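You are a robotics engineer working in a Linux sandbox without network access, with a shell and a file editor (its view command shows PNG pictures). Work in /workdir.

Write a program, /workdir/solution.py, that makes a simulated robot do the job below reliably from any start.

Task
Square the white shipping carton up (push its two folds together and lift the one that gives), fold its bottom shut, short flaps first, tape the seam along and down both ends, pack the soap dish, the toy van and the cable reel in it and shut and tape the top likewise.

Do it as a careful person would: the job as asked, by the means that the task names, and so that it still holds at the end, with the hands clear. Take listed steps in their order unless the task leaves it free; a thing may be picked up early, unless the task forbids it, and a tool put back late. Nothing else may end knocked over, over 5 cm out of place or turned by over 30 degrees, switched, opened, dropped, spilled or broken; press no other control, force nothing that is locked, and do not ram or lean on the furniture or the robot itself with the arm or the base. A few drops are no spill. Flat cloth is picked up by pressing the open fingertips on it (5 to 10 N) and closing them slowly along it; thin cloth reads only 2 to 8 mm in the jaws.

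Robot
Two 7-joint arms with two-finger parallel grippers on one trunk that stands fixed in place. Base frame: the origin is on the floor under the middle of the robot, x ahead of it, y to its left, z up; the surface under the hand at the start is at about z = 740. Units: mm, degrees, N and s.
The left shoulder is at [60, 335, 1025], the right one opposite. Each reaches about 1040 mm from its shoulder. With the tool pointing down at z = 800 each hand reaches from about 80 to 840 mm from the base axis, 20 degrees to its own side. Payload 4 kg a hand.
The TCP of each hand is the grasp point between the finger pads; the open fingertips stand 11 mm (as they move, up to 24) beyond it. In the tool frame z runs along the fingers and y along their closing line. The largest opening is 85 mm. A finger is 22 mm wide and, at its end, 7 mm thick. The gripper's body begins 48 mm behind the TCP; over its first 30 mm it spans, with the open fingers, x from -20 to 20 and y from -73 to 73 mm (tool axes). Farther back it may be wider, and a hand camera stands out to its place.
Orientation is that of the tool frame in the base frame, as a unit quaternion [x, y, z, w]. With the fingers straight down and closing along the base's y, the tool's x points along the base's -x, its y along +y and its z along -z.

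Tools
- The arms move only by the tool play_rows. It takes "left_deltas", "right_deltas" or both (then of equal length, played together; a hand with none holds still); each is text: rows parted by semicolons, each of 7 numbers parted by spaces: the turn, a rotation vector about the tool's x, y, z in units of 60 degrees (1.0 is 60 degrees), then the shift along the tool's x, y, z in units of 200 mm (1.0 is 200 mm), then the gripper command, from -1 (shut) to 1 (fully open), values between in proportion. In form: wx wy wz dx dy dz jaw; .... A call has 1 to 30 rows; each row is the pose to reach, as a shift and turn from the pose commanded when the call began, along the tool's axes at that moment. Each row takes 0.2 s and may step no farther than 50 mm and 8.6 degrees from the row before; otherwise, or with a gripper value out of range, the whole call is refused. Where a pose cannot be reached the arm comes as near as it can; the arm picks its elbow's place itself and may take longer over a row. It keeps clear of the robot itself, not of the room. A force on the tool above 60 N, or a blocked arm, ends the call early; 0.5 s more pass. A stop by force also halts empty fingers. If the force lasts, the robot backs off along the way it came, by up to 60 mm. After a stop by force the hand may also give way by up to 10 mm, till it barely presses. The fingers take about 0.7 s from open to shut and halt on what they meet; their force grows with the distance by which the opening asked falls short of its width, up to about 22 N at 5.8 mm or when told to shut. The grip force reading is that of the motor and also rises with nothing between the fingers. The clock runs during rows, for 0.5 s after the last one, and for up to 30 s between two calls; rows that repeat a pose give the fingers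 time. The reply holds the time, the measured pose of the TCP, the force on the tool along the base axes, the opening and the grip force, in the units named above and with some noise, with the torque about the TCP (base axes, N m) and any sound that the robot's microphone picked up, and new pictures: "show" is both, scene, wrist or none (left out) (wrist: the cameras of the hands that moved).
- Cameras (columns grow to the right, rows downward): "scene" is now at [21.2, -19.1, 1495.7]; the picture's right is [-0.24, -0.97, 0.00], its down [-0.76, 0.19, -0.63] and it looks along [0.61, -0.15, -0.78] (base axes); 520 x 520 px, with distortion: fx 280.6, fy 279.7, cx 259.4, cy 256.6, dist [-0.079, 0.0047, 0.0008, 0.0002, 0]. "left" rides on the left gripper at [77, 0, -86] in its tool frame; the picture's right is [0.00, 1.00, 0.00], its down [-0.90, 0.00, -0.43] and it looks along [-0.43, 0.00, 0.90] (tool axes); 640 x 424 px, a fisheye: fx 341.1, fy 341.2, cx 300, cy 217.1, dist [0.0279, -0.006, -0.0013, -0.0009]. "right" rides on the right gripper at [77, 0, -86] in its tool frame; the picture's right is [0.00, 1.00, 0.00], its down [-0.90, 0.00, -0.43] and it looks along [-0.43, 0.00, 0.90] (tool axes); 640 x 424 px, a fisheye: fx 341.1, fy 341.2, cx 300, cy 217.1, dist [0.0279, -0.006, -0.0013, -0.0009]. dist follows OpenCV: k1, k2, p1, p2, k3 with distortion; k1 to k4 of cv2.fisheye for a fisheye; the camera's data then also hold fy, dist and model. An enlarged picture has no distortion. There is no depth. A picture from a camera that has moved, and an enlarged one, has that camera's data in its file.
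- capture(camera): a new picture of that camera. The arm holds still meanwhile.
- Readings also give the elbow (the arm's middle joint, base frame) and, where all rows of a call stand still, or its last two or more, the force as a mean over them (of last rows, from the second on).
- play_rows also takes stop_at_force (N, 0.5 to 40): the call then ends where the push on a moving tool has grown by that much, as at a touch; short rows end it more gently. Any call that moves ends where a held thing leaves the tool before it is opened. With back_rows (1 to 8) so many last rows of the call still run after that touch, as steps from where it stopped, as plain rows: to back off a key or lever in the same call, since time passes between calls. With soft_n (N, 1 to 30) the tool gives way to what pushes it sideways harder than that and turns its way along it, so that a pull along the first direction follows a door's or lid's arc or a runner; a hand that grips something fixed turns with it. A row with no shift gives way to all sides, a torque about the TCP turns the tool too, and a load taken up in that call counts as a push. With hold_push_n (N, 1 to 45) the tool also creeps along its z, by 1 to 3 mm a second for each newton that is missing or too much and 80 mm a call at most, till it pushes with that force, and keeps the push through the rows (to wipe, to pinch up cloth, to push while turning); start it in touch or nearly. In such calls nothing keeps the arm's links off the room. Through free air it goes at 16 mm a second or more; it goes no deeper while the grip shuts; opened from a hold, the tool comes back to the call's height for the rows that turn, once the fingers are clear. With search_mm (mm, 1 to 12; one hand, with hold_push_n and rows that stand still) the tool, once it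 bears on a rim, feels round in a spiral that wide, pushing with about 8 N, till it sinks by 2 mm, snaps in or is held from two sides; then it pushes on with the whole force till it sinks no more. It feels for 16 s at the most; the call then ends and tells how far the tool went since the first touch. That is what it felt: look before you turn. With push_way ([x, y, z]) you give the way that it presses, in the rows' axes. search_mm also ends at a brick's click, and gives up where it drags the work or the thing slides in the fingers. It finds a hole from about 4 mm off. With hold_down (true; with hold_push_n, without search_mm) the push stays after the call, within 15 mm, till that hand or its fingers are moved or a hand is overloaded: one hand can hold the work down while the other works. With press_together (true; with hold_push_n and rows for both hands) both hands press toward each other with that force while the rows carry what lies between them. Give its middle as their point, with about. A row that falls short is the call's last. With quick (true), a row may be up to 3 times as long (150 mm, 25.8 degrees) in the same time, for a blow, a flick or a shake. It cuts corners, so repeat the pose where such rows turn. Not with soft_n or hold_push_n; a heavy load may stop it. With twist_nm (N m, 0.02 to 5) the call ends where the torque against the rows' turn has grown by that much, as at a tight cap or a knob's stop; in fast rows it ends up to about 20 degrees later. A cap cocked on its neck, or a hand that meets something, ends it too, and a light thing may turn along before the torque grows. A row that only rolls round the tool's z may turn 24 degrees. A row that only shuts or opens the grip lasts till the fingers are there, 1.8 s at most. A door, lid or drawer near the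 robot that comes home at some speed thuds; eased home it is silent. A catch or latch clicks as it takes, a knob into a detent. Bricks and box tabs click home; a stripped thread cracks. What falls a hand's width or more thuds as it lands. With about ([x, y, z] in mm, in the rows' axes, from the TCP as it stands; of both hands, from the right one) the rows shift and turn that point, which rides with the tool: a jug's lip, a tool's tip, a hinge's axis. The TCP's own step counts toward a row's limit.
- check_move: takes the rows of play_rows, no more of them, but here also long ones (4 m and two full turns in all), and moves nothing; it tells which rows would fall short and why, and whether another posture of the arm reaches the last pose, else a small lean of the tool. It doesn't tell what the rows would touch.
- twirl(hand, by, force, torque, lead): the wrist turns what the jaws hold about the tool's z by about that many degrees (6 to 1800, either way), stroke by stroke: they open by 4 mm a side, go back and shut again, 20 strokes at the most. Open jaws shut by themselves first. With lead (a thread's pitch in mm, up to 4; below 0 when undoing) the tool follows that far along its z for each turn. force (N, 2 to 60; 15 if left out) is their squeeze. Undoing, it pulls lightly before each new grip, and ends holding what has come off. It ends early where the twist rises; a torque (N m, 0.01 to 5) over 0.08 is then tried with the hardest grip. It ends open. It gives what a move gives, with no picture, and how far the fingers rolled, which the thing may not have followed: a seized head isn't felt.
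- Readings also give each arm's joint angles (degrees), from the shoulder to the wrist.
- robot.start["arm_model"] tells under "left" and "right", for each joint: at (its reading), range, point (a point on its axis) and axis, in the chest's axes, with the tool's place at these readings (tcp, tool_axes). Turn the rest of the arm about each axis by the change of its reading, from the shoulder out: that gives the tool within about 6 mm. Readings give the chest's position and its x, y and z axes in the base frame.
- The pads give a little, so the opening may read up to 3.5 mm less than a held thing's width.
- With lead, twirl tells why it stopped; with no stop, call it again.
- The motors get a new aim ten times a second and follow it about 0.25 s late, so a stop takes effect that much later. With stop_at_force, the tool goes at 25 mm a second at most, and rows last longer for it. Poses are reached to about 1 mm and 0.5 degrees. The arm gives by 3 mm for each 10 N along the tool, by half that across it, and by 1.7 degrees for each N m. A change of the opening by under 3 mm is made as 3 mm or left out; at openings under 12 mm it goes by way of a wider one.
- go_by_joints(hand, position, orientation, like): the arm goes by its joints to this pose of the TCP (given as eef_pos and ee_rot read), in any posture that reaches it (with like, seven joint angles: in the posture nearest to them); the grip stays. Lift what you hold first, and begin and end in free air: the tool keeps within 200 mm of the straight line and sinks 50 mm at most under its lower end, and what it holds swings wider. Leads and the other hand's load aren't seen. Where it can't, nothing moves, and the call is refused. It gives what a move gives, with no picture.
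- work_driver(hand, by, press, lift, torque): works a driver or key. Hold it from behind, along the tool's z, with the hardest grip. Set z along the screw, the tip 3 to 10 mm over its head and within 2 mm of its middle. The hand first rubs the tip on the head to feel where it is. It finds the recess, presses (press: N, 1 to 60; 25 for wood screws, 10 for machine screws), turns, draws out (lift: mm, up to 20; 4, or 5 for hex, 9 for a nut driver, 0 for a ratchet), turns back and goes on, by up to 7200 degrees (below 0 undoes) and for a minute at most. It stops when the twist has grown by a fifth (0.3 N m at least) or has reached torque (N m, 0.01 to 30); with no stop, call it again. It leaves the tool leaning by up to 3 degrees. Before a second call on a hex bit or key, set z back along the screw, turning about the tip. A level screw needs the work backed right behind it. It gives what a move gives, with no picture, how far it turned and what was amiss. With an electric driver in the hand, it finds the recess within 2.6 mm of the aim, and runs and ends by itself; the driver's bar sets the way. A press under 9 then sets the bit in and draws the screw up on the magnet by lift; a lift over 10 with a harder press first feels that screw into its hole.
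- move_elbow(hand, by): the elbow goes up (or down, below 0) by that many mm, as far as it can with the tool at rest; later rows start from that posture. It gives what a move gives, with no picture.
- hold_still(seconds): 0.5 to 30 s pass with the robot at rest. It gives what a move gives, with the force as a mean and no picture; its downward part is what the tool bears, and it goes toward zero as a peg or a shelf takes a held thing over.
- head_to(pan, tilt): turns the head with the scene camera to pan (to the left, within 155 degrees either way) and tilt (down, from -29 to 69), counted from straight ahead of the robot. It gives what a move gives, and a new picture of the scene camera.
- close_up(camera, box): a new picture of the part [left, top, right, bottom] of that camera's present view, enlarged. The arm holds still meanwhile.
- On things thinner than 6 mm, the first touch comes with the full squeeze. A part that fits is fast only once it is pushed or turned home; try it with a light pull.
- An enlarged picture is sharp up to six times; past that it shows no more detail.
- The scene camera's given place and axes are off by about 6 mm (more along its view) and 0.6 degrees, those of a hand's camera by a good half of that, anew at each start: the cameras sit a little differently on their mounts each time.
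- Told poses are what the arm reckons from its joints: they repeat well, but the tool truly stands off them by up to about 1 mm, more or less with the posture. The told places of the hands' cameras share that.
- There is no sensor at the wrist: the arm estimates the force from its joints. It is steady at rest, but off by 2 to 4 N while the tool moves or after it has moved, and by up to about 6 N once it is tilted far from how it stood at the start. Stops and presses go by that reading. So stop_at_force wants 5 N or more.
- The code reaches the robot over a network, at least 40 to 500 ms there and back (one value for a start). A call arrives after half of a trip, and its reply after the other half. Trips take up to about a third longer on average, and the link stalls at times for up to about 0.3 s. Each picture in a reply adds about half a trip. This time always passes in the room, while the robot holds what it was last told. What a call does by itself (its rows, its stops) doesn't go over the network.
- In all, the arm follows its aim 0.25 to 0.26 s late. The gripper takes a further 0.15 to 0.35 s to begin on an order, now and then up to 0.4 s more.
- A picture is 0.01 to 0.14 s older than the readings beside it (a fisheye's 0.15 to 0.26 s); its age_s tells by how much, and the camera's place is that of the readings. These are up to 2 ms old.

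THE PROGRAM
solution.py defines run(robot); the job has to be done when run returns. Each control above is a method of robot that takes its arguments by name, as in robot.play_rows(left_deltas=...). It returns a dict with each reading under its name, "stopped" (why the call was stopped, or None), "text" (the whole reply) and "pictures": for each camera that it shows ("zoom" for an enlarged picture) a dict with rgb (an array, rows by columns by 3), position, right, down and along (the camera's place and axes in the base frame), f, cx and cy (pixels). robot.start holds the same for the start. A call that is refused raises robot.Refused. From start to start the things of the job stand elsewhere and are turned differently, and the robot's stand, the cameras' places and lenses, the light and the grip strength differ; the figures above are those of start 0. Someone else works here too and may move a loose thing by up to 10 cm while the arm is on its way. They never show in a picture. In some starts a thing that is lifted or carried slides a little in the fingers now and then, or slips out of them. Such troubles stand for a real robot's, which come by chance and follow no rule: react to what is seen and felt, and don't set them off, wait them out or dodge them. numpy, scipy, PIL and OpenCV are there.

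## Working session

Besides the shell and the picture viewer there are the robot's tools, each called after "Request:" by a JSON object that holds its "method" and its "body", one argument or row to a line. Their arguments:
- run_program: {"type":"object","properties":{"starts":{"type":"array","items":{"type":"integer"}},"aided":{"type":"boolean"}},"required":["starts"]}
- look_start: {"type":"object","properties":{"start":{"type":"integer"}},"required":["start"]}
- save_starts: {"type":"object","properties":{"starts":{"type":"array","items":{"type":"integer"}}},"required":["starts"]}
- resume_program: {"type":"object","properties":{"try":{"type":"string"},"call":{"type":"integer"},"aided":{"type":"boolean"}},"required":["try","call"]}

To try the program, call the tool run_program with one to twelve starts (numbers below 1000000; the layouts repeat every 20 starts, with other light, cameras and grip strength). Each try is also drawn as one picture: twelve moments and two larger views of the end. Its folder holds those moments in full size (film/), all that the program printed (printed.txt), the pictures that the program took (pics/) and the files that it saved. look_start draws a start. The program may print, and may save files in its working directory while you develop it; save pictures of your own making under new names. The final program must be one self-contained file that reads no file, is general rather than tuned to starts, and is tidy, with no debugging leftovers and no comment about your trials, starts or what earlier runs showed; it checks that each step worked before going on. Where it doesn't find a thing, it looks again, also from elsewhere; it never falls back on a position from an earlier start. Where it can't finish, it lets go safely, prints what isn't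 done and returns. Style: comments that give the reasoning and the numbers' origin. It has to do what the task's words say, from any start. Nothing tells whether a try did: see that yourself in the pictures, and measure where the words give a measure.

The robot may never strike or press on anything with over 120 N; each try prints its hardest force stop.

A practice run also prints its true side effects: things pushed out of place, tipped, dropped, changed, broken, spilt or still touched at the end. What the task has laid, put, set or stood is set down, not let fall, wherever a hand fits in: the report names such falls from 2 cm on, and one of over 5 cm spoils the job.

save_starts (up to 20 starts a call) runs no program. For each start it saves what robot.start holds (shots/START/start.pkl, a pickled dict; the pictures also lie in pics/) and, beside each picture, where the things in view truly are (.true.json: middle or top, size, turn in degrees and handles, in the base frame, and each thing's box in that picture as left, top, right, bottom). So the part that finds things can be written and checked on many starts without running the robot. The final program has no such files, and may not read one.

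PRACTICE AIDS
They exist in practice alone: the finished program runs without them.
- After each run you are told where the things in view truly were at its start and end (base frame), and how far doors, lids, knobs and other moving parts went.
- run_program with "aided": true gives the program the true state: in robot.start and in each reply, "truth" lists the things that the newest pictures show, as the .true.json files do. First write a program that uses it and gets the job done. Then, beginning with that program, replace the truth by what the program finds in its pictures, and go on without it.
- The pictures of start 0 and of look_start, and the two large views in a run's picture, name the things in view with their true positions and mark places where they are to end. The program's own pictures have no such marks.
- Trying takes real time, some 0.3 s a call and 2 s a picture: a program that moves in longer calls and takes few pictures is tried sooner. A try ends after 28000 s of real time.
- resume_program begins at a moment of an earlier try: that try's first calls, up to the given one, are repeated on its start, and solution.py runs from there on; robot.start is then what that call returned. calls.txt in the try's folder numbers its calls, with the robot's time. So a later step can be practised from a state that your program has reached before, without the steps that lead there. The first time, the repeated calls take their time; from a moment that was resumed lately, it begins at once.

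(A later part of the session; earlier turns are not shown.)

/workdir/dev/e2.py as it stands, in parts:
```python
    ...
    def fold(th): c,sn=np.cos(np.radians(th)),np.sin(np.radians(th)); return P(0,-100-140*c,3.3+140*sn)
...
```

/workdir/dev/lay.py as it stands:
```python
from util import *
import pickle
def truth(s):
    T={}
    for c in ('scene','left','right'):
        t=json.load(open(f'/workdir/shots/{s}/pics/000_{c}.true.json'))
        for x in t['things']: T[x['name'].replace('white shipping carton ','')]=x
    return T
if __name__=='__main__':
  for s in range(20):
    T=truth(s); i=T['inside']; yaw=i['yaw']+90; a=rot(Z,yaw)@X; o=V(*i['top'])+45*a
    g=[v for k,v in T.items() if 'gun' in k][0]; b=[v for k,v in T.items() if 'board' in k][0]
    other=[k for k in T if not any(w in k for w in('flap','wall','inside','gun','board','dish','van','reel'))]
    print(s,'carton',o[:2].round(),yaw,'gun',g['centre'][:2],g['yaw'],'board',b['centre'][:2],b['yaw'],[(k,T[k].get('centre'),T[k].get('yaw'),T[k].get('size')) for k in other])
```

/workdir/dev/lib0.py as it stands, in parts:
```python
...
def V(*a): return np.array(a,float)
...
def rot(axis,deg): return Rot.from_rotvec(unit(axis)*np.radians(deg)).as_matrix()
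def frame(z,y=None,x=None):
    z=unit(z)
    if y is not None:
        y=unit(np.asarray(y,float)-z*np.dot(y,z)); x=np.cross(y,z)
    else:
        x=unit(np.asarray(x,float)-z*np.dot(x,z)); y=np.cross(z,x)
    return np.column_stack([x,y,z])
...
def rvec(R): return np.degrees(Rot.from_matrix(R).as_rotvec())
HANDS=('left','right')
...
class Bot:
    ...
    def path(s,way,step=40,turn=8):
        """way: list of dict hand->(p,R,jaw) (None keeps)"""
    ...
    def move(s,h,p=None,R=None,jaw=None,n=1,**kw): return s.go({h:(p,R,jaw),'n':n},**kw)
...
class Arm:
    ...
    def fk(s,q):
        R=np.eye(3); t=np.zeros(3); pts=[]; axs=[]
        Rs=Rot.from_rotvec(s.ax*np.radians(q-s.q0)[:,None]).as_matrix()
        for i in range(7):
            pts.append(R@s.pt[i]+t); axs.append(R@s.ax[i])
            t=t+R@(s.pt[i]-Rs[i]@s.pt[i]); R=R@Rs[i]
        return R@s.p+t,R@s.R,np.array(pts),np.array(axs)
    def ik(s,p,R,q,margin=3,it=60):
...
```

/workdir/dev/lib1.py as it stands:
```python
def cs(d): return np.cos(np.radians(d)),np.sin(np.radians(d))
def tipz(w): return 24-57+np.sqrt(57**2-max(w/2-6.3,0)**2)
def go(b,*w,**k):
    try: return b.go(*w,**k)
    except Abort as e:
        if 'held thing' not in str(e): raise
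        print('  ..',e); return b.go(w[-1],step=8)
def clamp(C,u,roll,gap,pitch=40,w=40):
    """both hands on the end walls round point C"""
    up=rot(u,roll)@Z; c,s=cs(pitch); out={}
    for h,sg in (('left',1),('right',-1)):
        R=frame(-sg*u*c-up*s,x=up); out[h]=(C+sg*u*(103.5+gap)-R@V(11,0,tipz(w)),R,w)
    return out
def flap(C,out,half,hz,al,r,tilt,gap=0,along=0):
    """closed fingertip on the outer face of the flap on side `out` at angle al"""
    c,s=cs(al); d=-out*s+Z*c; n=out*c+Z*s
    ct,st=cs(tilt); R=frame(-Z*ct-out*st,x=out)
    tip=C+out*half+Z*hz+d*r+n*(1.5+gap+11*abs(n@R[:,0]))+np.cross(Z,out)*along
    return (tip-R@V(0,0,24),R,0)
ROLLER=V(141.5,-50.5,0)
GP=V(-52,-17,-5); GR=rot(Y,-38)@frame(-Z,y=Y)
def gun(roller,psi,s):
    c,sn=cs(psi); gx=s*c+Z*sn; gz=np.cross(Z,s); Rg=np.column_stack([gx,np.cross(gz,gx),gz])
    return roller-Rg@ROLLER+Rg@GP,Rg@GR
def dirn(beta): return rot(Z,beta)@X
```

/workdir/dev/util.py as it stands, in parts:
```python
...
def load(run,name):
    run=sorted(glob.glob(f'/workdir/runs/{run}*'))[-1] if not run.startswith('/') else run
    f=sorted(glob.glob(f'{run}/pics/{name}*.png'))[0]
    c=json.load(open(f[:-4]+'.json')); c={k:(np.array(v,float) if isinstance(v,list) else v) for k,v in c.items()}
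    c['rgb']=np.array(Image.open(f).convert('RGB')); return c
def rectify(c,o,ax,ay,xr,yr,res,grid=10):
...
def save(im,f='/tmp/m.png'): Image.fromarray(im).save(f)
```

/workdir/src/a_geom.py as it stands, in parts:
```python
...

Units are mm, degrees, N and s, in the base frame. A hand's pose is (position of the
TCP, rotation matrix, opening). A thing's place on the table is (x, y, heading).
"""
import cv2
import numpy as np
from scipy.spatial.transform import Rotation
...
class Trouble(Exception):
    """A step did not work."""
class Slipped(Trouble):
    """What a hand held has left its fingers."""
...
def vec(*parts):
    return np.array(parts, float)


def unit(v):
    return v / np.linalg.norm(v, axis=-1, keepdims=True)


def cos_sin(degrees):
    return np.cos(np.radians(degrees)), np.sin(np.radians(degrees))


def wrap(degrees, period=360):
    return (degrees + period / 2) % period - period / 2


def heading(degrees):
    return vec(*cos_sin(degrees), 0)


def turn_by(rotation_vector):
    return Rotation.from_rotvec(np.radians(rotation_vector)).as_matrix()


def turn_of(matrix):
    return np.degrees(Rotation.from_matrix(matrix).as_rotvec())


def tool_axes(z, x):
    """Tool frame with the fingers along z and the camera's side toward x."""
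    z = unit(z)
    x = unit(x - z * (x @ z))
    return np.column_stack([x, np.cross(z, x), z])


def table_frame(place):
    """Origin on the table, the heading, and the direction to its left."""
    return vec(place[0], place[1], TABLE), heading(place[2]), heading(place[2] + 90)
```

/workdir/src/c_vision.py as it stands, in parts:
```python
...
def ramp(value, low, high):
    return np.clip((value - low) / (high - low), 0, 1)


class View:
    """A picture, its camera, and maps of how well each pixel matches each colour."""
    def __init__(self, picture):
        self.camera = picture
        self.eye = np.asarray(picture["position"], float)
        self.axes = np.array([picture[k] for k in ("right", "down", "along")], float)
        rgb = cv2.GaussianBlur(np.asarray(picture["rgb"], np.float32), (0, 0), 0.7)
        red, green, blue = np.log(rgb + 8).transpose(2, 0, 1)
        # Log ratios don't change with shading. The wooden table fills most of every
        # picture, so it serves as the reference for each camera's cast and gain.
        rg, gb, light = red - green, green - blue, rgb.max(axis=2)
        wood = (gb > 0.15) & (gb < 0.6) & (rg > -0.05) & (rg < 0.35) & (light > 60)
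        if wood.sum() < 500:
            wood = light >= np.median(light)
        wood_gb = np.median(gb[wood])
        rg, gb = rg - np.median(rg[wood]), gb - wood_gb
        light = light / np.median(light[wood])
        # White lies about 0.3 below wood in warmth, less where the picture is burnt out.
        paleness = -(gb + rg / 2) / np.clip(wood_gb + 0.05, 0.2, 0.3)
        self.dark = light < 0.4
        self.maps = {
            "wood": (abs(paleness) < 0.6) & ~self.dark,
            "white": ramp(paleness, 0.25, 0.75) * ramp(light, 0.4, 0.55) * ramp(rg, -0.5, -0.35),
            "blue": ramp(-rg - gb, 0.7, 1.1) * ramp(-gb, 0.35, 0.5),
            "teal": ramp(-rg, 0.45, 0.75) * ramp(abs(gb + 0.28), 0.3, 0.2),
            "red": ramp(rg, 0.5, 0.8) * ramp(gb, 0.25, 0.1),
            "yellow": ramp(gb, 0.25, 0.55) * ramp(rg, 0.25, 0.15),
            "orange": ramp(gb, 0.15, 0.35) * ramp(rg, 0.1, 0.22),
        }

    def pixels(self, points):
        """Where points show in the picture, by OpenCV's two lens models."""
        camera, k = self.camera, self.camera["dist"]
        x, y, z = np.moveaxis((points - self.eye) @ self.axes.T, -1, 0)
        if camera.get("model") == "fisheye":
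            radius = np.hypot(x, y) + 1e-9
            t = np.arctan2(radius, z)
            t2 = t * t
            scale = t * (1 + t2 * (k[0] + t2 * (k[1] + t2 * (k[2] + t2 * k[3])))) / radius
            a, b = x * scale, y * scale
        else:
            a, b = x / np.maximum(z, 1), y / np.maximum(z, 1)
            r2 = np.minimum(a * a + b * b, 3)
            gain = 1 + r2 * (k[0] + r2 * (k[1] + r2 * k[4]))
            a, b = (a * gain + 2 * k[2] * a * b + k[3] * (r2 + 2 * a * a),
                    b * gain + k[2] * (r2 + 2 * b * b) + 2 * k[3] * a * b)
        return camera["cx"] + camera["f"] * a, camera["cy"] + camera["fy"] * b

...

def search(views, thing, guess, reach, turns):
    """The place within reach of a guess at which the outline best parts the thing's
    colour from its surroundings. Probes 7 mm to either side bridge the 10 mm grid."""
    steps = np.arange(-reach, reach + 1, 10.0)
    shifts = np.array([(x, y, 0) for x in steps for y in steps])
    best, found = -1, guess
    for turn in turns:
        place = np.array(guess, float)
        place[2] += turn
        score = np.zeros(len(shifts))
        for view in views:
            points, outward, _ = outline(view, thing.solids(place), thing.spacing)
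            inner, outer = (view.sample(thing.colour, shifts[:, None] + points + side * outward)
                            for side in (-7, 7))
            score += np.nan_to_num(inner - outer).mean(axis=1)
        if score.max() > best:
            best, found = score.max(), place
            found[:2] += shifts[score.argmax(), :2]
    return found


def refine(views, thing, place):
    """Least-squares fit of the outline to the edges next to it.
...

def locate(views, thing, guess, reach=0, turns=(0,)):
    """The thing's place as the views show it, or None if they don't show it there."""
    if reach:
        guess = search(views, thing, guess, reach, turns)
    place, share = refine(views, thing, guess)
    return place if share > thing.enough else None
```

View /tmp/m.png

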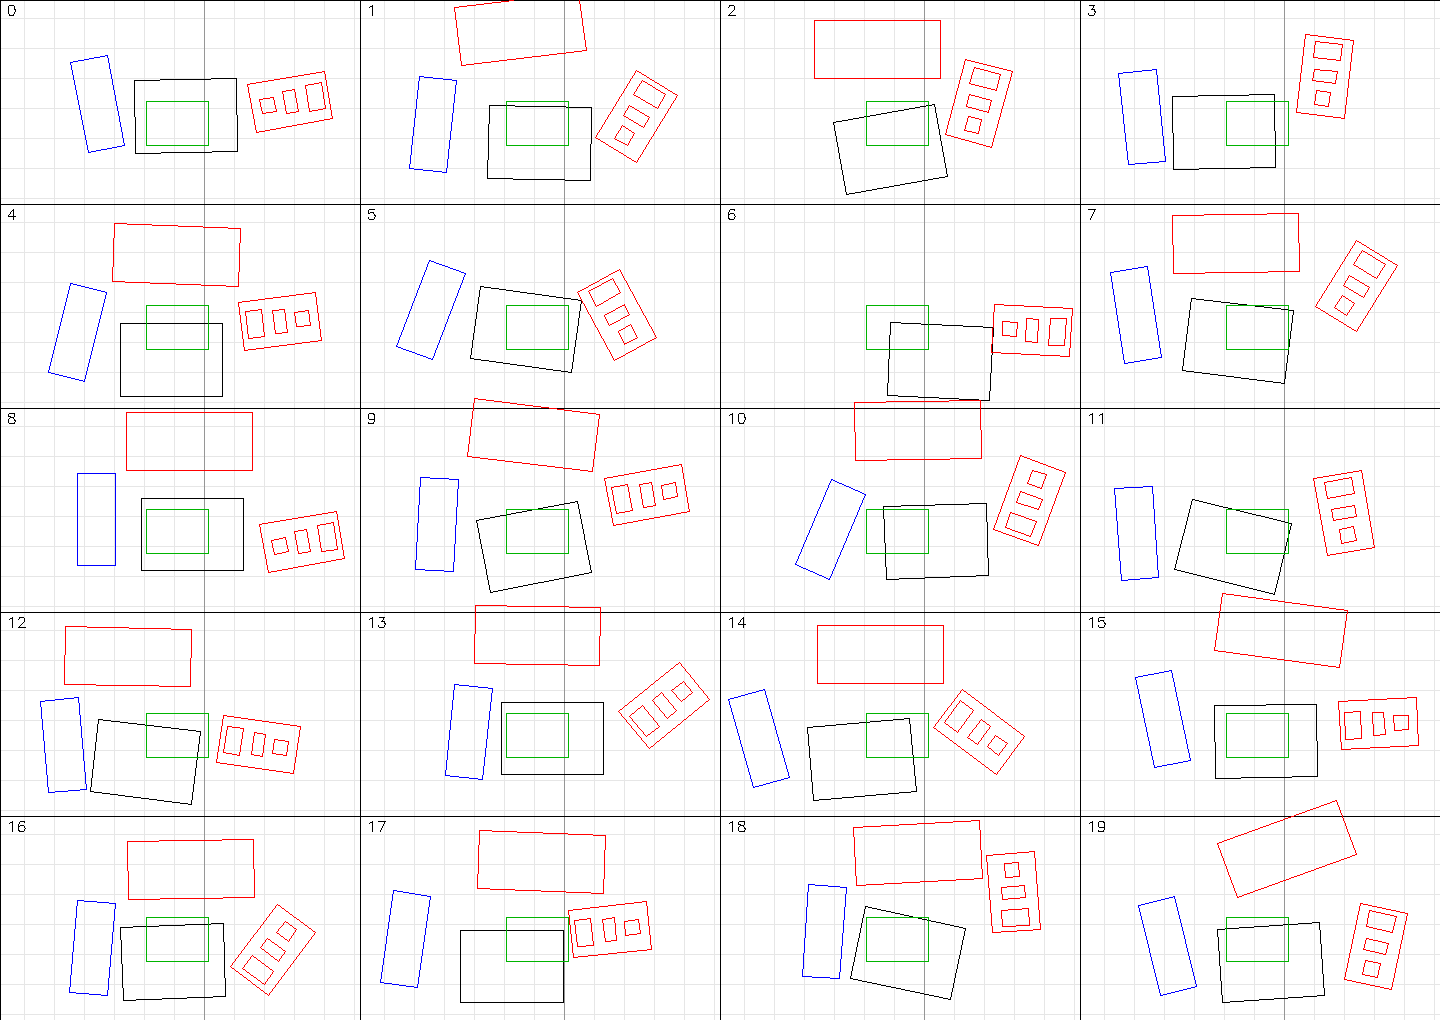

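```bash
cd /workdir/dev; cat e15.py; cat > /tmp/k1.py <<'E'
import sys; sys.path.insert(0,'/workdir/dev')
from lay import *
exec(open('/workdir/dev/lib1.py').read())
st=pickle.load(open('/workdir/shots/0/start.pkl','rb')); A=Arm(st,'left')
def follow(poses,q):
    out=[]
    p0,R0,_,_=A.fk(q)
    for p,R in poses:
        for t in np.linspace(0,1,8)[1:]:
            q,e=A.ik(p0+(p-p0)*t,R0@Rot.from_rotvec(np.radians(rvec(R0.T@R))*t).as_matrix(),q)
        p0,R0=p,R; out.append((q,e))
    return out
A.lim[6]=(-720,720)
for W,beta,top in (((450,90),58,915),((450,90),58,846.5),((450,130),58,846.5),((450,50),58,846.5),((450,90),50,846.5)):
    u=dirn(beta); C=V(*W,top)
    P=[gun(C+u*a+Z*z,ps,u) for a,z,ps in ((-150,100,-70),(-115,-58,-70),(-100,15,-70),(-30,12,-70),(30,12,-105),(90,12,-130),(115,0,-145),(115,-58,-145),(130,-58,-120))]
    print(W,beta,top)
    for q,e in follow(P,np.array([-23.5,-34.5,-65,112.9,-41.7,30,38.1])): print('  ',q.round(),round(e,1))
E
python3 /tmp/k1.py; cat > /tmp/k2.py <<'E'
import sys; sys.path.insert(0,'/workdir/dev')
from lay import *
for s in range(20):
    T={**truth(s+20),**truth(s)}; g=T.get('blue tape gun')
    if not g: continue
    p=V(*g['centre'])+rot(Z,g['yaw'])@V(-40,-17,0); d=np.degrees(np.arctan2(335-p[1],60-p[0]))%360
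    print(s,p[:2].round(),g['yaw'],'rel',round(g['yaw']+180-d),end=' | ')
E
python3 /tmp/k2.py
```

```text
def main(b):
    t0=time.time(); print('wall',time.strftime('%X'))
    travel(b,{'left':(V(400,430,1100),DOWN,85),'right':(V(400,-330,1100),DOWN,85)})
    b.take(b.r.head_to(pan=5,tilt=58))
    c=b.shot('scene'); b.shot('left'); b.shot('right'); print(b.joints('left'),b.joints('right'))
    print('wall',time.strftime('%X'),b.last['time'])
    if abs(b.r.start['left_eef_pos'][0]-435.8)<.3:
        p=c['position']+c['along']*620+c['right']*-10-c['down']*190; al=unit(p+c['right']*80-c['position'])
        for R,w in ((frame(-c['right'],y=al),55),(frame(-c['right'],x=-al),55)):
            R=frame(np.cross(al,np.cross(R[:,2],al)),y=R[:,1])
            travel(b,{'right':(p,R,w)}); b.say(); peek(b,'scene',p-R[:,2]*110,80); pickle.dump(b.pose('right'),open('pose%d.pkl'%b.last['time'],'wb'))
    print('wall',time.strftime('%X'),time.time()-t0)
(450, 90) 58 915
   [-45. -52. -66.  92. -38.  53.  12.] 0.0
   [-46. -55. -83. 115. -52.  27.  20.] 0.0
   [-44. -52. -73. 110. -45.  36.  20.] 0.3
   [-44. -42. -72. 118. -45.  26.  30.] 0.3
   [-20.  -6. -24. 121. -65.  36.  66.] 0.1
   [-32.  18. -11. 108. -68.  65.  72.] 0.0
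   [-37.  35. -10.  98. -68.  75.  69.] 0.0
   [-37.  40. -10. 101. -69.  72.  77.] 0.1
   [-30.  20. -11. 114. -71.  55.  87.] 0.0
(450, 90) 58 846.5
   [-45. -56. -72. 101. -43.  45.  13.] 0.0
   [-50. -56. -96. 120. -61.  14.  24.] 0.1
   [-46. -53. -82. 117. -52.  25.  23.] 0.0
   [-49. -40. -87. 125. -54.  11.  36.] 0.3
   [-67.  22. -91. 129. -39.   2.  49.] 0.0
   [-67.  46. -71. 112. -32.  28.  52.] 0.0
   [-65.  60. -62. 100. -30.  41.  50.] 0.0
   [-64.  67. -60. 101. -28.  37.  55.] 0.1
   [-65.  50. -69. 117. -28.  16.  60.] 0.0
(450, 130) 58 846.5
   [-40. -54. -68. 108. -42.  41.  17.] 0.0
   [ -49.  -47. -101.  127.  -63.    4.   30.] 0.2
   [-43. -49. -81. 123. -53.  20.  29.] 0.0
   [-46. -33. -86. 131. -53.   4.  40.] 0.3
   [ 99. -30.  77. 132.  34.   7. -19.] 0.1
   [103. -70.  83. 112.  33.  34.  -5.] 0.0
   [105. -85.  85.  98.  28.  47.   2.] 0.0
   [105. -91.  89.  99.  32.  45.   5.] 0.1
   [104. -68.  90. 117.  43.  26.  -3.] 0.0
(450, 50) 58 846.5
   [-49. -58. -74.  94. -43.  48.   9.] 0.0
   [-51. -62. -93. 113. -59.  22.  18.] 0.0
   [-49. -58. -83. 110. -52.  30.  18.] 0.3
   [-52. -46. -88. 119. -55.  17.  31.] 0.3
   [-153.   -2. -163.  129.   90.  -26.  -88.] 0.2
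   [-172.  -27. -141.  115.   96.  -80.  -91.] 0.0
   [-172.  -53. -120.  104.   83. -114.  -97.] 4.0
   [-172.  -60. -122.  106.   80. -114.  -92.] 10.1
   [-151.  -48. -106.  120.   82. -101.  -79.] 0.0
(450, 90) 50 846.5
   [-35. -50. -70. 110. -44.  37.  22.] 0.0
   [ -52.  -37. -113.  129.  -60.   -8.   34.] 0.0
   [-39. -43. -84. 125. -57.  14.  37.] 0.0
   [-46. -24. -93. 132. -55.  -3.  47.] 0.0
   [-63.  26. -85. 125. -37.  10.  56.] 0.0
   [-59.  47. -64. 103. -30.  38.  53.] 0.0
   [-55.  61. -57.  88. -29.  53.  48.] 0.0
   [-55.  67. -55.  89. -27.  49.  53.] 0.1
   [-58.  50. -63. 108. -26.  27.  61.] 0.0
0 [479. 332.] 11.0 rel 11 | 1 [405. 425.] -6.0 rel -21 | 3 [433. 453.] 6.0 rel -12 | 4 [391. 416.] -14.0 rel -28 | 5 [465. 443.] -21.0 rel -36 | 7 [455. 472.] 9.0 rel -10 | 8 [450. 343.] 0.0 rel -1 | 9 [433. 410.] -3.0 rel -14 | 10 [413. 313.] -23.0 rel -19 | 11 [405. 473.] 4.0 rel -18 | 12 [379. 450.] 5.0 rel -15 | 13 [420. 306.] -6.0 rel -1 | 14 [406. 524.] 16.0 rel -13 | 15 [469. 380.] 12.0 rel 6 | 16 [381. 360.] -5.0 rel -9 | 17 [409. 519.] -8.0 rel -36 | 18 [435. 320.] -4.0 rel -2 | 19 [393. 364.] 14.0 rel 9 | 
```

```bash
cd /workdir/dev; cat runs/037*/printed.txt 2>/dev/null; grep -h "^\[" ../runs/037*/printed.txt; tail -5 ../runs/029*/calls.txt | cut -c1-200; cat > /tmp/k3.py <<'E'
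import sys; sys.path.insert(0,'/workdir/dev')
from lay import *
exec(open('/workdir/dev/lib1.py').read())
SH={'left':V(60,335,1025),'right':V(60,-335,1025)}
def seg(a,b,r,n=8): return [(*(a+(b-a)*t),r) for t in np.linspace(0,1,n)]
def hand(p,R,w=30):
    S=[(85,0,-100,17),(-38,0,-102,22),(55,28,-153,22),(55,-28,-153,22),(0,48,-75,20),(0,-48,-75,20),(0,w/2+12,-28,16),(0,-w/2-12,-28,16),(0,w/2+5,10,12),(0,-w/2-5,10,12)]
    return [(*(p+R@V(*s[:3])),s[3]) for s in S]+seg(p-R[:,2]*85,p-R[:,2]*310,42)
def arm(h,p,R,sig):
    w=p-R[:,2]*310; d=w-SH[h]; L=np.linalg.norm(d); e=d/L; x=(421**2-314**2+L*L)/(2*L); r=np.sqrt(max(421**2-x*x,0))
    up=unit(Z-e*e[2]); E=SH[h]+e*x+rot(e,sig*(1 if h=='right' else -1))@up*r
    return seg(SH[h],E,50,12)+seg(E,w,46,10),L
def gunpts(p,R):
    Rg=R@GR.T; o=p-Rg@GP
    S=[(x,-17,0,14) for x in range(-145,0,20)]+[(38+28*cs(a)[0],9.5+28*cs(a)[1],0,29) for a in range(0,360,45)]+[(100,-25,0,28),(135,-45,0,25)]
    return [(*(o+Rg@V(*s[:3])),s[3]) for s in S]
def dist(A,B):
    A=np.array(A);B=np.array(B); return (np.linalg.norm(A[:,None,:3]-B[None,:,:3],axis=2)-A[:,None,3]-B[None,:,3]).min()
def leaf(A,front=590):
    A=np.array(A); x=A[:,0]-front; z=A[:,2]-740; t=np.clip((x*96+z*265)/(96**2+265**2),0,1)
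    d=np.hypot(x-96*t,z-265*t)*np.where((x>96*t)&(z<265),-1,1); return (d-A[:,3]).min()
if __name__=='__main__':
  for W in ((450,90),(450,40),(450,130),(420,90)):
   for beta in (40,50,58,68):
    o=f'{W} {beta}:'
    for top in (915,846.5):
        u=dirn(beta); n=np.cross(Z,u); C=V(*W,top)
        P=[gun(C+u*a+Z*z,ps,u) for a,z,ps in ((-115,-58,-70),(-110,18,-70),(-70,12,-70),(-30,12,-70),(10,12,-92),(50,12,-115),(90,12,-130),(115,0,-140),(115,-58,-140))]
        hp=(C+u*68+Z*18,frame(-Z,x=u)); cl=[]
        for sig in (0,40,80):
            Rr=arm('right',*hp,sig)[0]+hand(*hp,60)
            cl.append(round(min(dist(hand(*g)+gunpts(*g),Rr) for g in P[:4])))
        o+=f' armarm{cl} reachR {arm("right",*hp,0)[1]:.0f} wristL {min(arm("left",*g,0)[1] for g in P):.0f} leaf {min(leaf(hand(*g)+gunpts(*g)) for g in P):.0f} |'
    print(o)
E
python3 /tmp/k3.py
```

```text
[  -0.8    5.4   17.9   91.    -1.8   83.7 -160.9] [-62.3  28.  -95.2  91.3  28.   91.2 147.2]
[-73.9  19.5 -78.5  89.   19.2  87.1 175.2] [-51.5   9.2 -59.6  91.4   7.9  84.  171.4]
[  12.5    5.7   33.    91.3   -3.3   84.  -159.1] [-61.1  31.  -98.2  91.2  30.8  93.2 143.4]
[  28.2    6.6   51.4   91.8   -5.3   84.2 -156.2] [  70.8    8.2   82.1   94.4   -8.2   84.4 -167.9]
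123 277.0 s play_rows
124 279.2 s play_rows
125 279.5 s capture
126 279.7 s capture
127 279.9 s close_up
(450, 90) 40: armarm[6, 50, 65] reachR 680 wristL 302 leaf 11 | armarm[34, 70, 70] reachR 661 wristL 267 leaf -20 |
(450, 90) 50: armarm[-25, 19, 33] reachR 681 wristL 355 leaf 44 | armarm[13, 38, 51] reachR 662 wristL 312 leaf 16 |
(450, 90) 58: armarm[-42, -15, 9] reachR 680 wristL 363 leaf 69 | armarm[-8, 7, 21] reachR 661 wristL 311 leaf 46 |
(450, 90) 68: armarm[-39, -43, -26] reachR 677 wristL 355 leaf 105 | armarm[-13, -16, -15] reachR 658 wristL 307 leaf 81 |
(450, 40) 40: armarm[4, 59, 70] reachR 647 wristL 343 leaf 11 | armarm[31, 70, 70] reachR 627 wristL 311 leaf -20 |
(450, 40) 50: armarm[-12, 20, 42] reachR 647 wristL 381 leaf 44 | armarm[10, 33, 51] reachR 627 wristL 332 leaf 16 |
(450, 40) 58: armarm[-39, -13, 14] reachR 645 wristL 383 leaf 69 | armarm[-8, 8, 21] reachR 625 wristL 335 leaf 46 |
(450, 40) 68: armarm[-46, -33, -22] reachR 642 wristL 357 leaf 105 | armarm[-25, -20, -13] reachR 622 wristL 309 leaf 81 |
(450, 130) 40: armarm[2, 31, 45] reachR 708 wristL 271 leaf 11 | armarm[28, 61, 66] reachR 690 wristL 231 leaf -20 |
(450, 130) 50: armarm[-39, 2, 12] reachR 709 wristL 322 leaf 44 | armarm[-1, 32, 34] reachR 691 wristL 283 leaf 16 |
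(450, 130) 58: armarm[-40, -25, -15] reachR 709 wristL 351 leaf 69 | armarm[-14, -2, 11] reachR 691 wristL 297 leaf 46 |
(450, 130) 68: armarm[-63, -60, -48] reachR 706 wristL 354 leaf 105 | armarm[-22, -25, -26] reachR 688 wristL 301 leaf 81 |
(420, 90) 40: armarm[24, 70, 70] reachR 661 wristL 301 leaf 39 | armarm[49, 70, 70] reachR 642 wristL 266 leaf 8 |
(420, 90) 50: armarm[-9, 36, 55] reachR 662 wristL 348 leaf 72 | armarm[22, 54, 70] reachR 643 wristL 294 leaf 45 |
(420, 90) 58: armarm[-24, 6, 29] reachR 661 wristL 349 leaf 97 | armarm[3, 23, 39] reachR 642 wristL 295 leaf 74 |
(420, 90) 68: armarm[-34, -31, -7] reachR 659 wristL 336 leaf 133 | armarm[-3, -2, 1] reachR 640 wristL 285 leaf 110 |
```

```bash
cd /workdir/dev; cat > /tmp/k4.py <<'E'
exec(open('/tmp/k3.py').read().split("if __name__")[0])
for x in (380,410,440,470):
  for y in (20,60,100,130):
   o=f'{x},{y}:'
   for beta in (30,36,42,48):
    W=(x,y); aa=[999,999]; wl=999; lf=999
    for top in (915,846.5):
        u=dirn(beta); n=np.cross(Z,u); C=V(*W,top)
        P=[gun(C+u*a+Z*z,ps,u) for a,z,ps in ((-115,-58,-70),(-110,18,-70),(-70,12,-70),(-30,12,-70),(-10,12,-80),(10,12,-92),(30,12,-104),(50,12,-115),(90,12,-130),(115,0,-140),(115,-58,-140),(125,-58,-125))]
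        hp=(C+u*68+Z*18,frame(-Z,x=u))
        for i,sig in enumerate((0,40)):
            Rr=arm('right',*hp,sig)[0]+hand(*hp,60)
            aa[i]=min(aa[i],min(dist(hand(*g)+gunpts(*g),Rr) for g in P[:4]))
        wl=min(wl,min(arm("left",*g,0)[1] for g in P)); lf=min(lf,min(leaf(hand(*g)+gunpts(*g),x+190) for g in P))
    o+=f' b{beta} aa{aa[0]:.0f}/{aa[1]:.0f} w{wl:.0f} l{lf:.0f} |'
   print(o)
E
python3 /tmp/k4.py; python3 - <<'E'
import sys; sys.path.insert(0,'/workdir/dev')
from lay import *
for s in range(20):
    T={**truth(s+20),**truth(s)}; l=T.get('carton leaflet'); i=T['inside']; o=V(*i['top'])+45*rot(Z,i['yaw']+90)@X
    if l:
        d=rot(Z,l['yaw'])@X; n=np.cross(Z,d); n*=-np.sign(n[0]); c=V(*l['centre'])+n*96
        print(s,o[0].round(),'front',(c-d*210)[:2].round(),(c+d*210)[:2].round(),end=' | ')
E
```

```text
380,20: b30 aa63/70 w274 l-12 | b36 aa37/70 w292 l11 | b42 aa14/70 w303 l33 | b48 aa-3/47 w304 l56 |
380,60: b30 aa70/70 w239 l-12 | b36 aa52/70 w268 l11 | b42 aa27/70 w279 l33 | b48 aa6/60 w285 l56 |
380,100: b30 aa69/70 w206 l-12 | b36 aa53/70 w238 l11 | b42 aa34/70 w256 l33 | b48 aa10/67 w268 l56 |
380,130: b30 aa66/70 w182 l-12 | b36 aa49/70 w213 l11 | b42 aa33/70 w241 l33 | b48 aa12/59 w251 l56 |
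410,20: b30 aa53/70 w272 l-12 | b36 aa28/70 w303 l11 | b42 aa6/62 w314 l33 | b48 aa-5/40 w319 l56 |
410,60: b30 aa60/70 w236 l-12 | b36 aa39/70 w270 l11 | b42 aa15/70 w289 l33 | b48 aa-2/48 w300 l56 |
410,100: b30 aa56/70 w202 l-12 | b36 aa40/70 w235 l11 | b42 aa21/67 w265 l33 | b48 aa-0/50 w277 l56 |
410,130: b30 aa54/70 w178 l-12 | b36 aa36/70 w209 l11 | b42 aa19/56 w242 l33 | b48 aa-6/39 w261 l56 |
440,20: b30 aa43/70 w272 l-12 | b36 aa19/70 w307 l11 | b42 aa1/51 w326 l33 | b48 aa-6/30 w335 l56 |
440,60: b30 aa47/70 w237 l-12 | b36 aa27/70 w270 l11 | b42 aa4/58 w301 l33 | b48 aa-11/34 w313 l56 |
440,100: b30 aa43/70 w203 l-12 | b36 aa26/65 w234 l11 | b42 aa3/48 w269 l33 | b48 aa-19/32 w289 l56 |
440,130: b30 aa40/70 w179 l-12 | b36 aa22/52 w209 l11 | b42 aa1/34 w242 l33 | b48 aa-22/17 w273 l56 |
470,20: b30 aa31/70 w276 l-12 | b36 aa7/63 w310 l11 | b42 aa-9/39 w339 l33 | b48 aa-17/15 w352 l56 |
470,60: b30 aa32/70 w241 l-12 | b36 aa11/57 w273 l11 | b42 aa-11/40 w308 l33 | b48 aa-20/18 w326 l56 |
470,100: b30 aa29/61 w208 l-12 | b36 aa9/42 w238 l11 | b42 aa-13/25 w272 l33 | b48 aa-35/5 w303 l56 |
470,130: b30 aa20/45 w184 l-12 | b36 aa3/24 w213 l11 | b42 aa-22/5 w245 l33 | b48 aa-40/-16 w280 l56 |
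1 386.0 front [644. 343.] [695. -74.] | 2 351.0 front [600. 367.] [600. -53.] | 4 341.0 front [603. 306.] [ 589. -114.] | 7 415.0 front [629. 371.] [637. -49.] | 8 440.0 front [654. 260.] [ 654. -160.] | 9 386.0 front [701. 323.] [650. -94.] | 10 415.0 front [686. 231.] [ 694. -189.] | 12 371.0 front [620. 466.] [612.  46.] | 13 440.0 front [691. 302.] [ 683. -118.] | 14 365.0 front [625. 358.] [625. -62.] | 15 429.0 front [734. 233.] [ 676. -183.] | 16 372.0 front [584. 253.] [ 592. -167.] | 17 360.0 front [619. 290.] [ 605. -130.] | 18 419.0 front [631. 227.] [ 653. -193.] | 19 369.0 front [590. 157.] [ 734. -238.] | 
```

```bash
cd /workdir
cat > src/b_things.py <<'E'
# ---------------------------------------------------------------- the things

def block(xs, ys, zs):
    return np.array([(x, y, z) for x in xs for y in ys for z in zs], float)


def drum(x, y, radius, zs):
    return np.array([vec(x, y, z) + radius * heading(a) for a in range(0, 360, 30) for z in zs])


class Thing:
    """A coloured shape: convex solids in a frame that stands on the table."""

    spacing = 14        # between the outline's probes
    enough = 0.55       # share of the outline that has to lie on an edge

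    def __init__(self, name, colour, shape, turns=range(-24, 25, 6)):
        self.name, self.colour, self.shape = name, colour, shape
        self.turns = turns      # headings to try, counted from the expected one

    def solids(self, place):
        origin, along, across = table_frame(place)
        return [origin + solid @ [along, across, Z] for solid in self.shape]


# The carton measures 200 x 140 x 100, in 4 mm card, with 70 mm flaps. From its centre:
END, SIDE = 102.0, 72.0                 # the middle of an end wall and of a long wall
CARD = 1.5                              # from there to the card's face
SHORT_HINGE, LONG_HINGE = 47.5, 51.5    # the creases of the short and of the long flaps
FLAP = 70.0
SHUT, OPEN = LONG_HINGE + 2, LONG_HINGE + FLAP      # a shut end, the rim of an open one


class Tube(Thing):
    """The carton before it is stood up: it lies on a long wall, with its flaps out.

    Its place is that of this wall, headed along it toward the left fold. The place's
    fourth number is the angle in that fold: 2 when flat, 90 when square.
    """

    spacing = 25
    centre = SIDE + CARD    # height of its centre, once it is square

    def __init__(self):
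        super().__init__("carton", "white", None)

    def solids(self, place):
        c, s = cos_sin(place[3])
        rise = vec(-2 * SIDE * c, 0, 2 * SIDE * s)
        wall = block((-100, END), (-OPEN, OPEN), (1, 4))
        self.shape = [np.vstack([wall, wall + rise])]
        return super().solids(place)


class Box(Thing):
    """The standing carton: the height of its centre, and how far the short and the
    long flaps of its upper end are folded in (0 is upright, 90 shut)."""

    spacing = 20
    enough = 0.45

    def __init__(self, centre, short, long):
        self.centre, self.short, self.long = centre, short, long
        shape = [block((-END - CARD, END + CARD), (-SIDE - CARD, SIDE + CARD),
                       (0, centre + LONG_HINGE))]
        for out, span, half, hinge, angle in ((X, Y * SIDE, END, SHORT_HINGE, short),
                                              (Y, X * END, SIDE, LONG_HINGE, long)):
            c, s = cos_sin(angle)
            shape += [np.array([side * out * (half - r * s) + end * span + Z * (centre + hinge + r * c)
                                for r in (0, FLAP) for end in (-1, 1)])
                      for side in (-1, 1) if angle < 90]
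        super().__init__("carton", "white", shape)


# The gun lies on its side. Its frame is at the middle of its bounding box, 29 mm up,
# with x from the handle to the roller. Its handle and the roll's hub are blue.
GUN_HALF = 29
GUN = Thing("tape gun", "blue", [block((-153, -26), (-27, -7), (17, 41)),
                                 drum(38, 9.5, 37, (52, 54))], range(-42, 43, 7))

# The goods lie on a board, and are headed along their length.
BOARD = 9
DISH = Thing("soap dish", "teal", [block((-44, 44), (-26, 26), (BOARD + 2, BOARD + 22))],
             range(0, 180, 15))
VAN = Thing("toy van", "red", [np.vstack([block((-38, 38), (-16, 16), (BOARD + 6, BOARD + 22)),
                                          block((-30, 30), (-16, 16), (BOARD + 36,))])],
            range(0, 180, 15))
REEL = Thing("cable reel", "yellow", [drum(0, 0, 24.5, (BOARD, BOARD + 30))], (0,))


E
python3 - <<'E'
import re
p='/workdir/src/c_vision.py'; s=open(p).read()
a=s.index("        # Log ratios don't change"); b=s.index("    def pixels")
s=s[:a]+'''        # Log ratios don't change with shading. The wooden table, the warmest of the
        # large surfaces, serves as the reference for each camera's cast and gain.
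        rg, gb, light = red - green, green - blue, rgb.max(axis=2)
        warmth = gb + rg / 2
        wood = light > 0.55 * np.percentile(light, 90)
        likely = wood & (gb > 0.1) & (gb < 0.65) & (rg > -0.05) & (rg < 0.35)
        wood = likely if likely.sum() > 500 else wood
        wood = wood & (abs(warmth - np.percentile(warmth[wood], 75)) < 0.08)
        rg, gb = rg - np.median(rg[wood]), gb - np.median(gb[wood])
        warmth, light = gb + rg / 2, light / np.median(light[wood])
        # Each colour's limits lie about midway between it and its nearest neighbour.
        self.maps = {
            "wood": (abs(warmth) < 0.17) & (light > 0.4),
            "white": ramp(-warmth, 0.08, 0.23) * ramp(light, 0.4, 0.55) * ramp(rg, -0.45, -0.3),
            "blue": ramp(-rg - gb, 0.55, 0.85) * ramp(-gb, 0.36, 0.46),
            "teal": ramp(-rg, 0.35, 0.65) * ramp(abs(gb + 0.27), 0.24, 0.15),
            "red": ramp(rg, 0.4, 0.75) * ramp(gb, 0.2, 0.05),
            "yellow": ramp(gb, 0.12, 0.4) * ramp(rg, 0.2, 0.1) * ramp(rg, -0.35, -0.22),
            "orange": ramp(gb, 0.08, 0.25) * ramp(rg, 0.05, 0.14),
        }

'''+s[b:]
s=s.replace("def search(views, thing, guess, reach, turns):","def search(views, thing, guess, reach):").replace("for turn in turns:","for turn in thing.turns:")
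a=s.index("def locate(")
s=s[:a]+'''def locate(views, thing, guess, reach):
    """The thing's place within reach of a guess, or None if the views don't show it."""
    place, share = refine(views, thing, search(views, thing, guess, reach))
    return place if share > thing.enough else None


'''
open(p,'w').write(s)
p='/workdir/src/a_geom.py'; s=open(p).read()
s=s.replace('import cv2\n','import re\nfrom collections import namedtuple\n\nimport cv2\n').replace('''Units are mm, degrees, N and s, in the base frame. A hand's pose is (position of the
TCP, rotation matrix, opening). A thing's place on the table is (x, y, heading).''','''Units are mm, degrees, N and s, in the base frame. A thing's place on the table is
(x, y, heading). The carton is headed along its seams, toward the left hand's end.''')
s=s.replace('''def turn_by(''','''def heading_of(v):
    return np.degrees(np.arctan2(v[1], v[0]))


def turn_by(''')
open(p,'w').write(s)
E
cat > /tmp/v1.py <<'E'
import sys,time,json,pickle; sys.path.insert(0,'/workdir/dev')
exec(''.join(open('/workdir/src/'+f).read() for f in ('a_geom.py','b_things.py','c_vision.py')))
from lay import truth
np.set_printoptions(precision=0,suppress=True,linewidth=200)
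def sh(views,thing,g,reach):
    p=search(views,thing,g,reach); return refine(views,thing,p)
for s in range(int(sys.argv[1]),int(sys.argv[2])):
    st=pickle.load(open(f'/workdir/shots/{s}/start.pkl','rb')); T={**truth((s+20)%40),**truth(s)}
    t0=time.time(); v=View(st['pictures']['scene']); o=f'{s:2d}'; bad=False
    i=T['inside']; yaw=i['yaw']+180; c=vec(*i['top'])+45*heading(yaw-90)
    p,q=sh([v],Tube(),(420,150,90,2),250); e=p-(c[0],c[1],yaw,2); o+=f' C{e} {q:.2f}'; bad|=q<.6 or abs(e).max()>22
    for th,key,g in ((GUN,'blue tape gun',(460,420,0)),(DISH,'soap dish',(500,-250,0)),(VAN,'toy van',(500,-250,0)),(REEL,'cable reel',(500,-250,0))):
        p,q=sh([v],th,g,280); t=T.get(key)
        if t: e=p-(*t['centre'][:2],t['yaw']); e[2]=wrap(e[2],180 if th is not GUN else 360)*(th is not REEL); o+=f' {key[-4:]}{e} {q:.2f}'; bad|=q<.6 or abs(e).max()>25
        else: o+=f' ?{p}{q:.2f}'
    if bad: print(o,'%.1fs'%(time.time()-t0))
E
python3 /tmp/v1.py 0 40
```

```text
13 C[-8. -4.  1. -7.] 0.83  gun[-9. -7. -0.] 0.79 dish[-19.   2.  -0.] 1.00  van[-21.   5.  12.] 0.53 reel[-19.   2.  -0.] 1.00 0.5s
39 C[-5.  4.  2. -7.] 0.90  gun[-6.  2. -0.] 0.92 dish[-11.   8.  -1.] 0.91  van[-7.  8.  8.] 0.55 reel[-6.  6. -0.] 1.00 0.5s
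```

```bash
cd /workdir; cat > src/d_motion.py <<'E'
# ---------------------------------------------------------------- motion

Pose = namedtuple("Pose", "position axes opening")      # of a hand's TCP

SHOULDER = {"left": vec(60, 335, 1025), "right": vec(60, -335, 1025)}
HIGH = TABLE + 310      # here the fingers clear the open carton (243) and the leaflet (265)
PAD = 11                # half a finger's width
ROW_TIME, ROW_TURN, ROWS = 0.2, 8.3, 30     # the limits of play_rows, less a margin


def fingertip(opening):
    """How far the fingertips stand beyond the TCP. They swing on links of 57 mm."""
    return np.sqrt(57 ** 2 - max(opening / 2 - 6.3, 0) ** 2) - 33


def tips_at(point, axes, opening=0, edge=0):
    """The pose with the fingertips at a point: their middle, or with edge = +1 or -1
    their edge on the camera's side or on the other."""
    return Pose(point - axes @ vec(edge * PAD, 0, fingertip(opening)), axes, opening)


def leaning(toward, tilt, camera):
    """Tool axes: fingers down, the wrist leaning one way, the camera on a given side."""
    c, s = cos_sin(tilt)
    return tool_axes(-Z * c - toward * s, camera)


def moved(pose, by):
    return pose._replace(position=pose.position + by)


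def all_moved(poses, by):
    return {hand: moved(pose, by) for hand, pose in poses.items()}


def camera_side(hand, point, wanted):
    """The heading next to the wanted one that a hand's camera can take at a point.
    The last joint meets its stops where the camera faces the arm's own shoulder."""
    off = wrap(wanted - heading_of(SHOULDER[hand] - point))
    return wanted + np.copysign(max(0, 35 - abs(off)), off)


def between(start, end, speed, roll=0):
    """A function from 0..1 to the poses on the way, and the rows that the way needs.
    Of the two ways to roll the hand about its fingers it takes the one nearer to roll."""
    _, _, z, w = Rotation.from_matrix(start.axes.T @ end.axes).as_quat()
    roll += wrap(np.degrees(2 * np.arctan2(z, w)) - roll)
    swing = turn_of(start.axes.T @ end.axes @ turn_by(-roll * Z))
    shift = end.position - start.position
    rows = max(np.linalg.norm(shift) / (speed * ROW_TIME),
               np.hypot(np.linalg.norm(swing), roll) / ROW_TURN)

    def pose_at(t):
        axes = start.axes @ turn_by(t * swing) @ turn_by(t * roll * Z)
        return Pose(start.position + t * shift, axes, end.opening)

    return pose_at, max(1, int(np.ceil(rows - 1e-3)))


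class Hands:
    """Moves the hands from pose to pose, and keeps the robot's latest readings."""

    def __init__(self, robot):
        self.robot, self.readings = robot, dict(robot.start)
        self.aim = {hand: self.pose(hand) for hand in HANDS}    # as last commanded
        self.laden = set()      # the hands that hold something in their jaws
        self.heard = ""

    def call(self, control, **arguments):
        try:
            reply = getattr(self.robot, control)(**arguments)
        except self.robot.Refused as refusal:
            raise Trouble(f"{control} was refused: {refusal}") from refusal
        self.readings.update(reply)
        self.heard += "".join(re.findall(r"heard:(.*)", reply["text"]))
        return reply

    def read(self, hand, name):
        return np.array(self.readings[f"{hand}_{name}"], float)

    def pose(self, hand):
        axes = Rotation.from_quat(self.read(hand, "ee_rot")).as_matrix()
        return Pose(self.read(hand, "eef_pos"), axes, float(self.read(hand, "grip_width")))

    def held_back(self, hand):
        """How far the hand stands off its aim. The arm is a spring of about 1.6 N/mm."""
        return self.read(hand, "eef_pos") - self.aim[hand].position

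    def resync(self, hand):
        self.aim[hand] = self.pose(hand)._replace(opening=self.aim[hand].opening)

    def wait(self, seconds):
        self.call("hold_still", seconds=seconds)

    def look(self, *cameras):
        self.wait(0.5)      # a picture is up to 0.26 s older than its camera's place
        return [View(self.call("capture", camera=name)["pictures"][name]) for name in cameras]

    def rows_through(self, stations):
        used = [hand for hand in HANDS if any(hand in s for s in stations if isinstance(s, dict))]
        rows, speed = [{hand: self.aim[hand] for hand in used}], 200
        for station in stations:
            if isinstance(station, dict):
                ways = {hand: between(pose, station.get(hand, pose), speed)
                        for hand, pose in rows[-1].items()}
                count = max(needed for _, needed in ways.values())
                rows += [{hand: pose_at((k + 1) / count) for hand, (pose_at, _) in ways.items()}
                         for k in range(count)]
            else:
                speed = station
        return rows[1:]

    def deltas(self, hand, rows):
        start = self.aim[hand]
        return ";".join(" ".join(f"{value:.5f}" for value in (
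            *turn_of(start.axes.T @ row[hand].axes) / 60,
            *(row[hand].position - start.position) @ start.axes / 200,
            np.clip(row[hand].opening / 42.5 - 1, -1, 1))) for row in rows)

    def go(self, *stations, **options):
        """Moves through stations, each a dict of poses by hand. A number among them sets
        the speed in mm/s from there on. Returns whether stop_at_force ended the move."""
        rows = self.rows_through(stations)
        while rows:
            batch = rows[:ROWS]
            deltas = {f"{hand}_deltas": self.deltas(hand, batch) for hand in batch[0]}
            reply = self.call("play_rows", **deltas, **options)
            self.aim.update(batch[-1])
            stop = reply["stopped"] or "".join(re.findall(r".*out of reach.*", reply["text"]))
            if not stop:
                rows = rows[ROWS:]
                continue
            for hand in batch[0]:
                self.resync(hand)
            if "as much as was asked" in stop:
                return True
            if "left the tool" not in stop:
                raise Trouble(stop)
            if any(f"{hand} hand" in stop for hand in self.laden):
                raise Slipped(stop)
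            # Half-open fingers that stop pressing on card are taken for a lost grip.
            rows = self.rows_through(rows[int(re.search(r"row (\d+)", stop)[1]) - 1:])
        return False

    def grip(self, hand, opening):
        """Opens or shuts a hand, and returns the opening that it came to."""
        self.go({hand: self.aim[hand]._replace(opening=opening)})
        self.wait(0.5)
        return self.pose(hand).opening

    def roll_needed(self, hand, goal):
        """The roll to a pose that doesn't take the camera past the last joint's stops."""
        def rolled(pose, elbow):
            x, y, _ = (elbow - pose.position) @ pose.axes
            return -heading_of((x, y)) % 360

        usual_elbow = SHOULDER[hand] * vec(2, 1.1, 1.3)     # above it, a little out
        return rolled(goal, usual_elbow) - rolled(self.aim[hand], self.read(hand, "elbow"))

    def travel(self, goals, height=HIGH):
        """Takes the hands up to a safe height, across, and down to their goals."""
        def lifted(pose):
            return moved(pose, Z * max(0, height - pose.position[2]))

        up = {hand: lifted(self.aim[hand]) for hand in goals}
        ways = {hand: between(up[hand], lifted(goal), 235, self.roll_needed(hand, goal))
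                for hand, goal in goals.items()}
        count = max(needed for _, needed in ways.values())
        across = [{hand: pose_at((k + 1) / count) for hand, (pose_at, _) in ways.items()}
                  for k in range(count)]
        self.go(240, up, *across, goals)
        # After a stop the robot's own aim isn't quite known. In free air it shows.
        for hand in goals:
            askew = np.linalg.norm(turn_of(self.pose(hand).axes.T @ self.aim[hand].axes))
            if hand not in self.laden and (np.linalg.norm(self.held_back(hand)) > 2 or askew > 1):
                self.wait(0.5)
                self.resync(hand)
                self.go({hand: goals[hand]})

    def park(self, *hands):
        """Out of the head camera's way, and out of each other's."""
        spots = {"left": vec(400, 430, 1100), "right": vec(400, -330, 1100)}
        self.travel({hand: Pose(spots[hand], tool_axes(-Z, X), self.aim[hand].opening)
                     for hand in hands})


E
python3 - <<'E'
import sys; sys.path.insert(0,'/workdir/dev')
from util import *
c=load('/workdir/shots/0','000_right'); 
im=rectify(c,V(523,-286,765),-Y,X,(-150,150),(-80,80),0.3,0); save(im)
E
ls runs/029*/pics runs/035*/pics | tail -22
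```

```text
161_scene.json
161_scene.png
164_scene.json
164_scene.png
165_scene.json
165_scene.png
166_zoom.json
166_zoom.png

runs/035_start0/pics:
188_scene.json
188_scene.png
209_scene.json
209_scene.png
210_left.json
210_left.png
216_scene.json
216_scene.png
217_zoom.json
217_zoom.png
218_scene.json
218_scene.png
```

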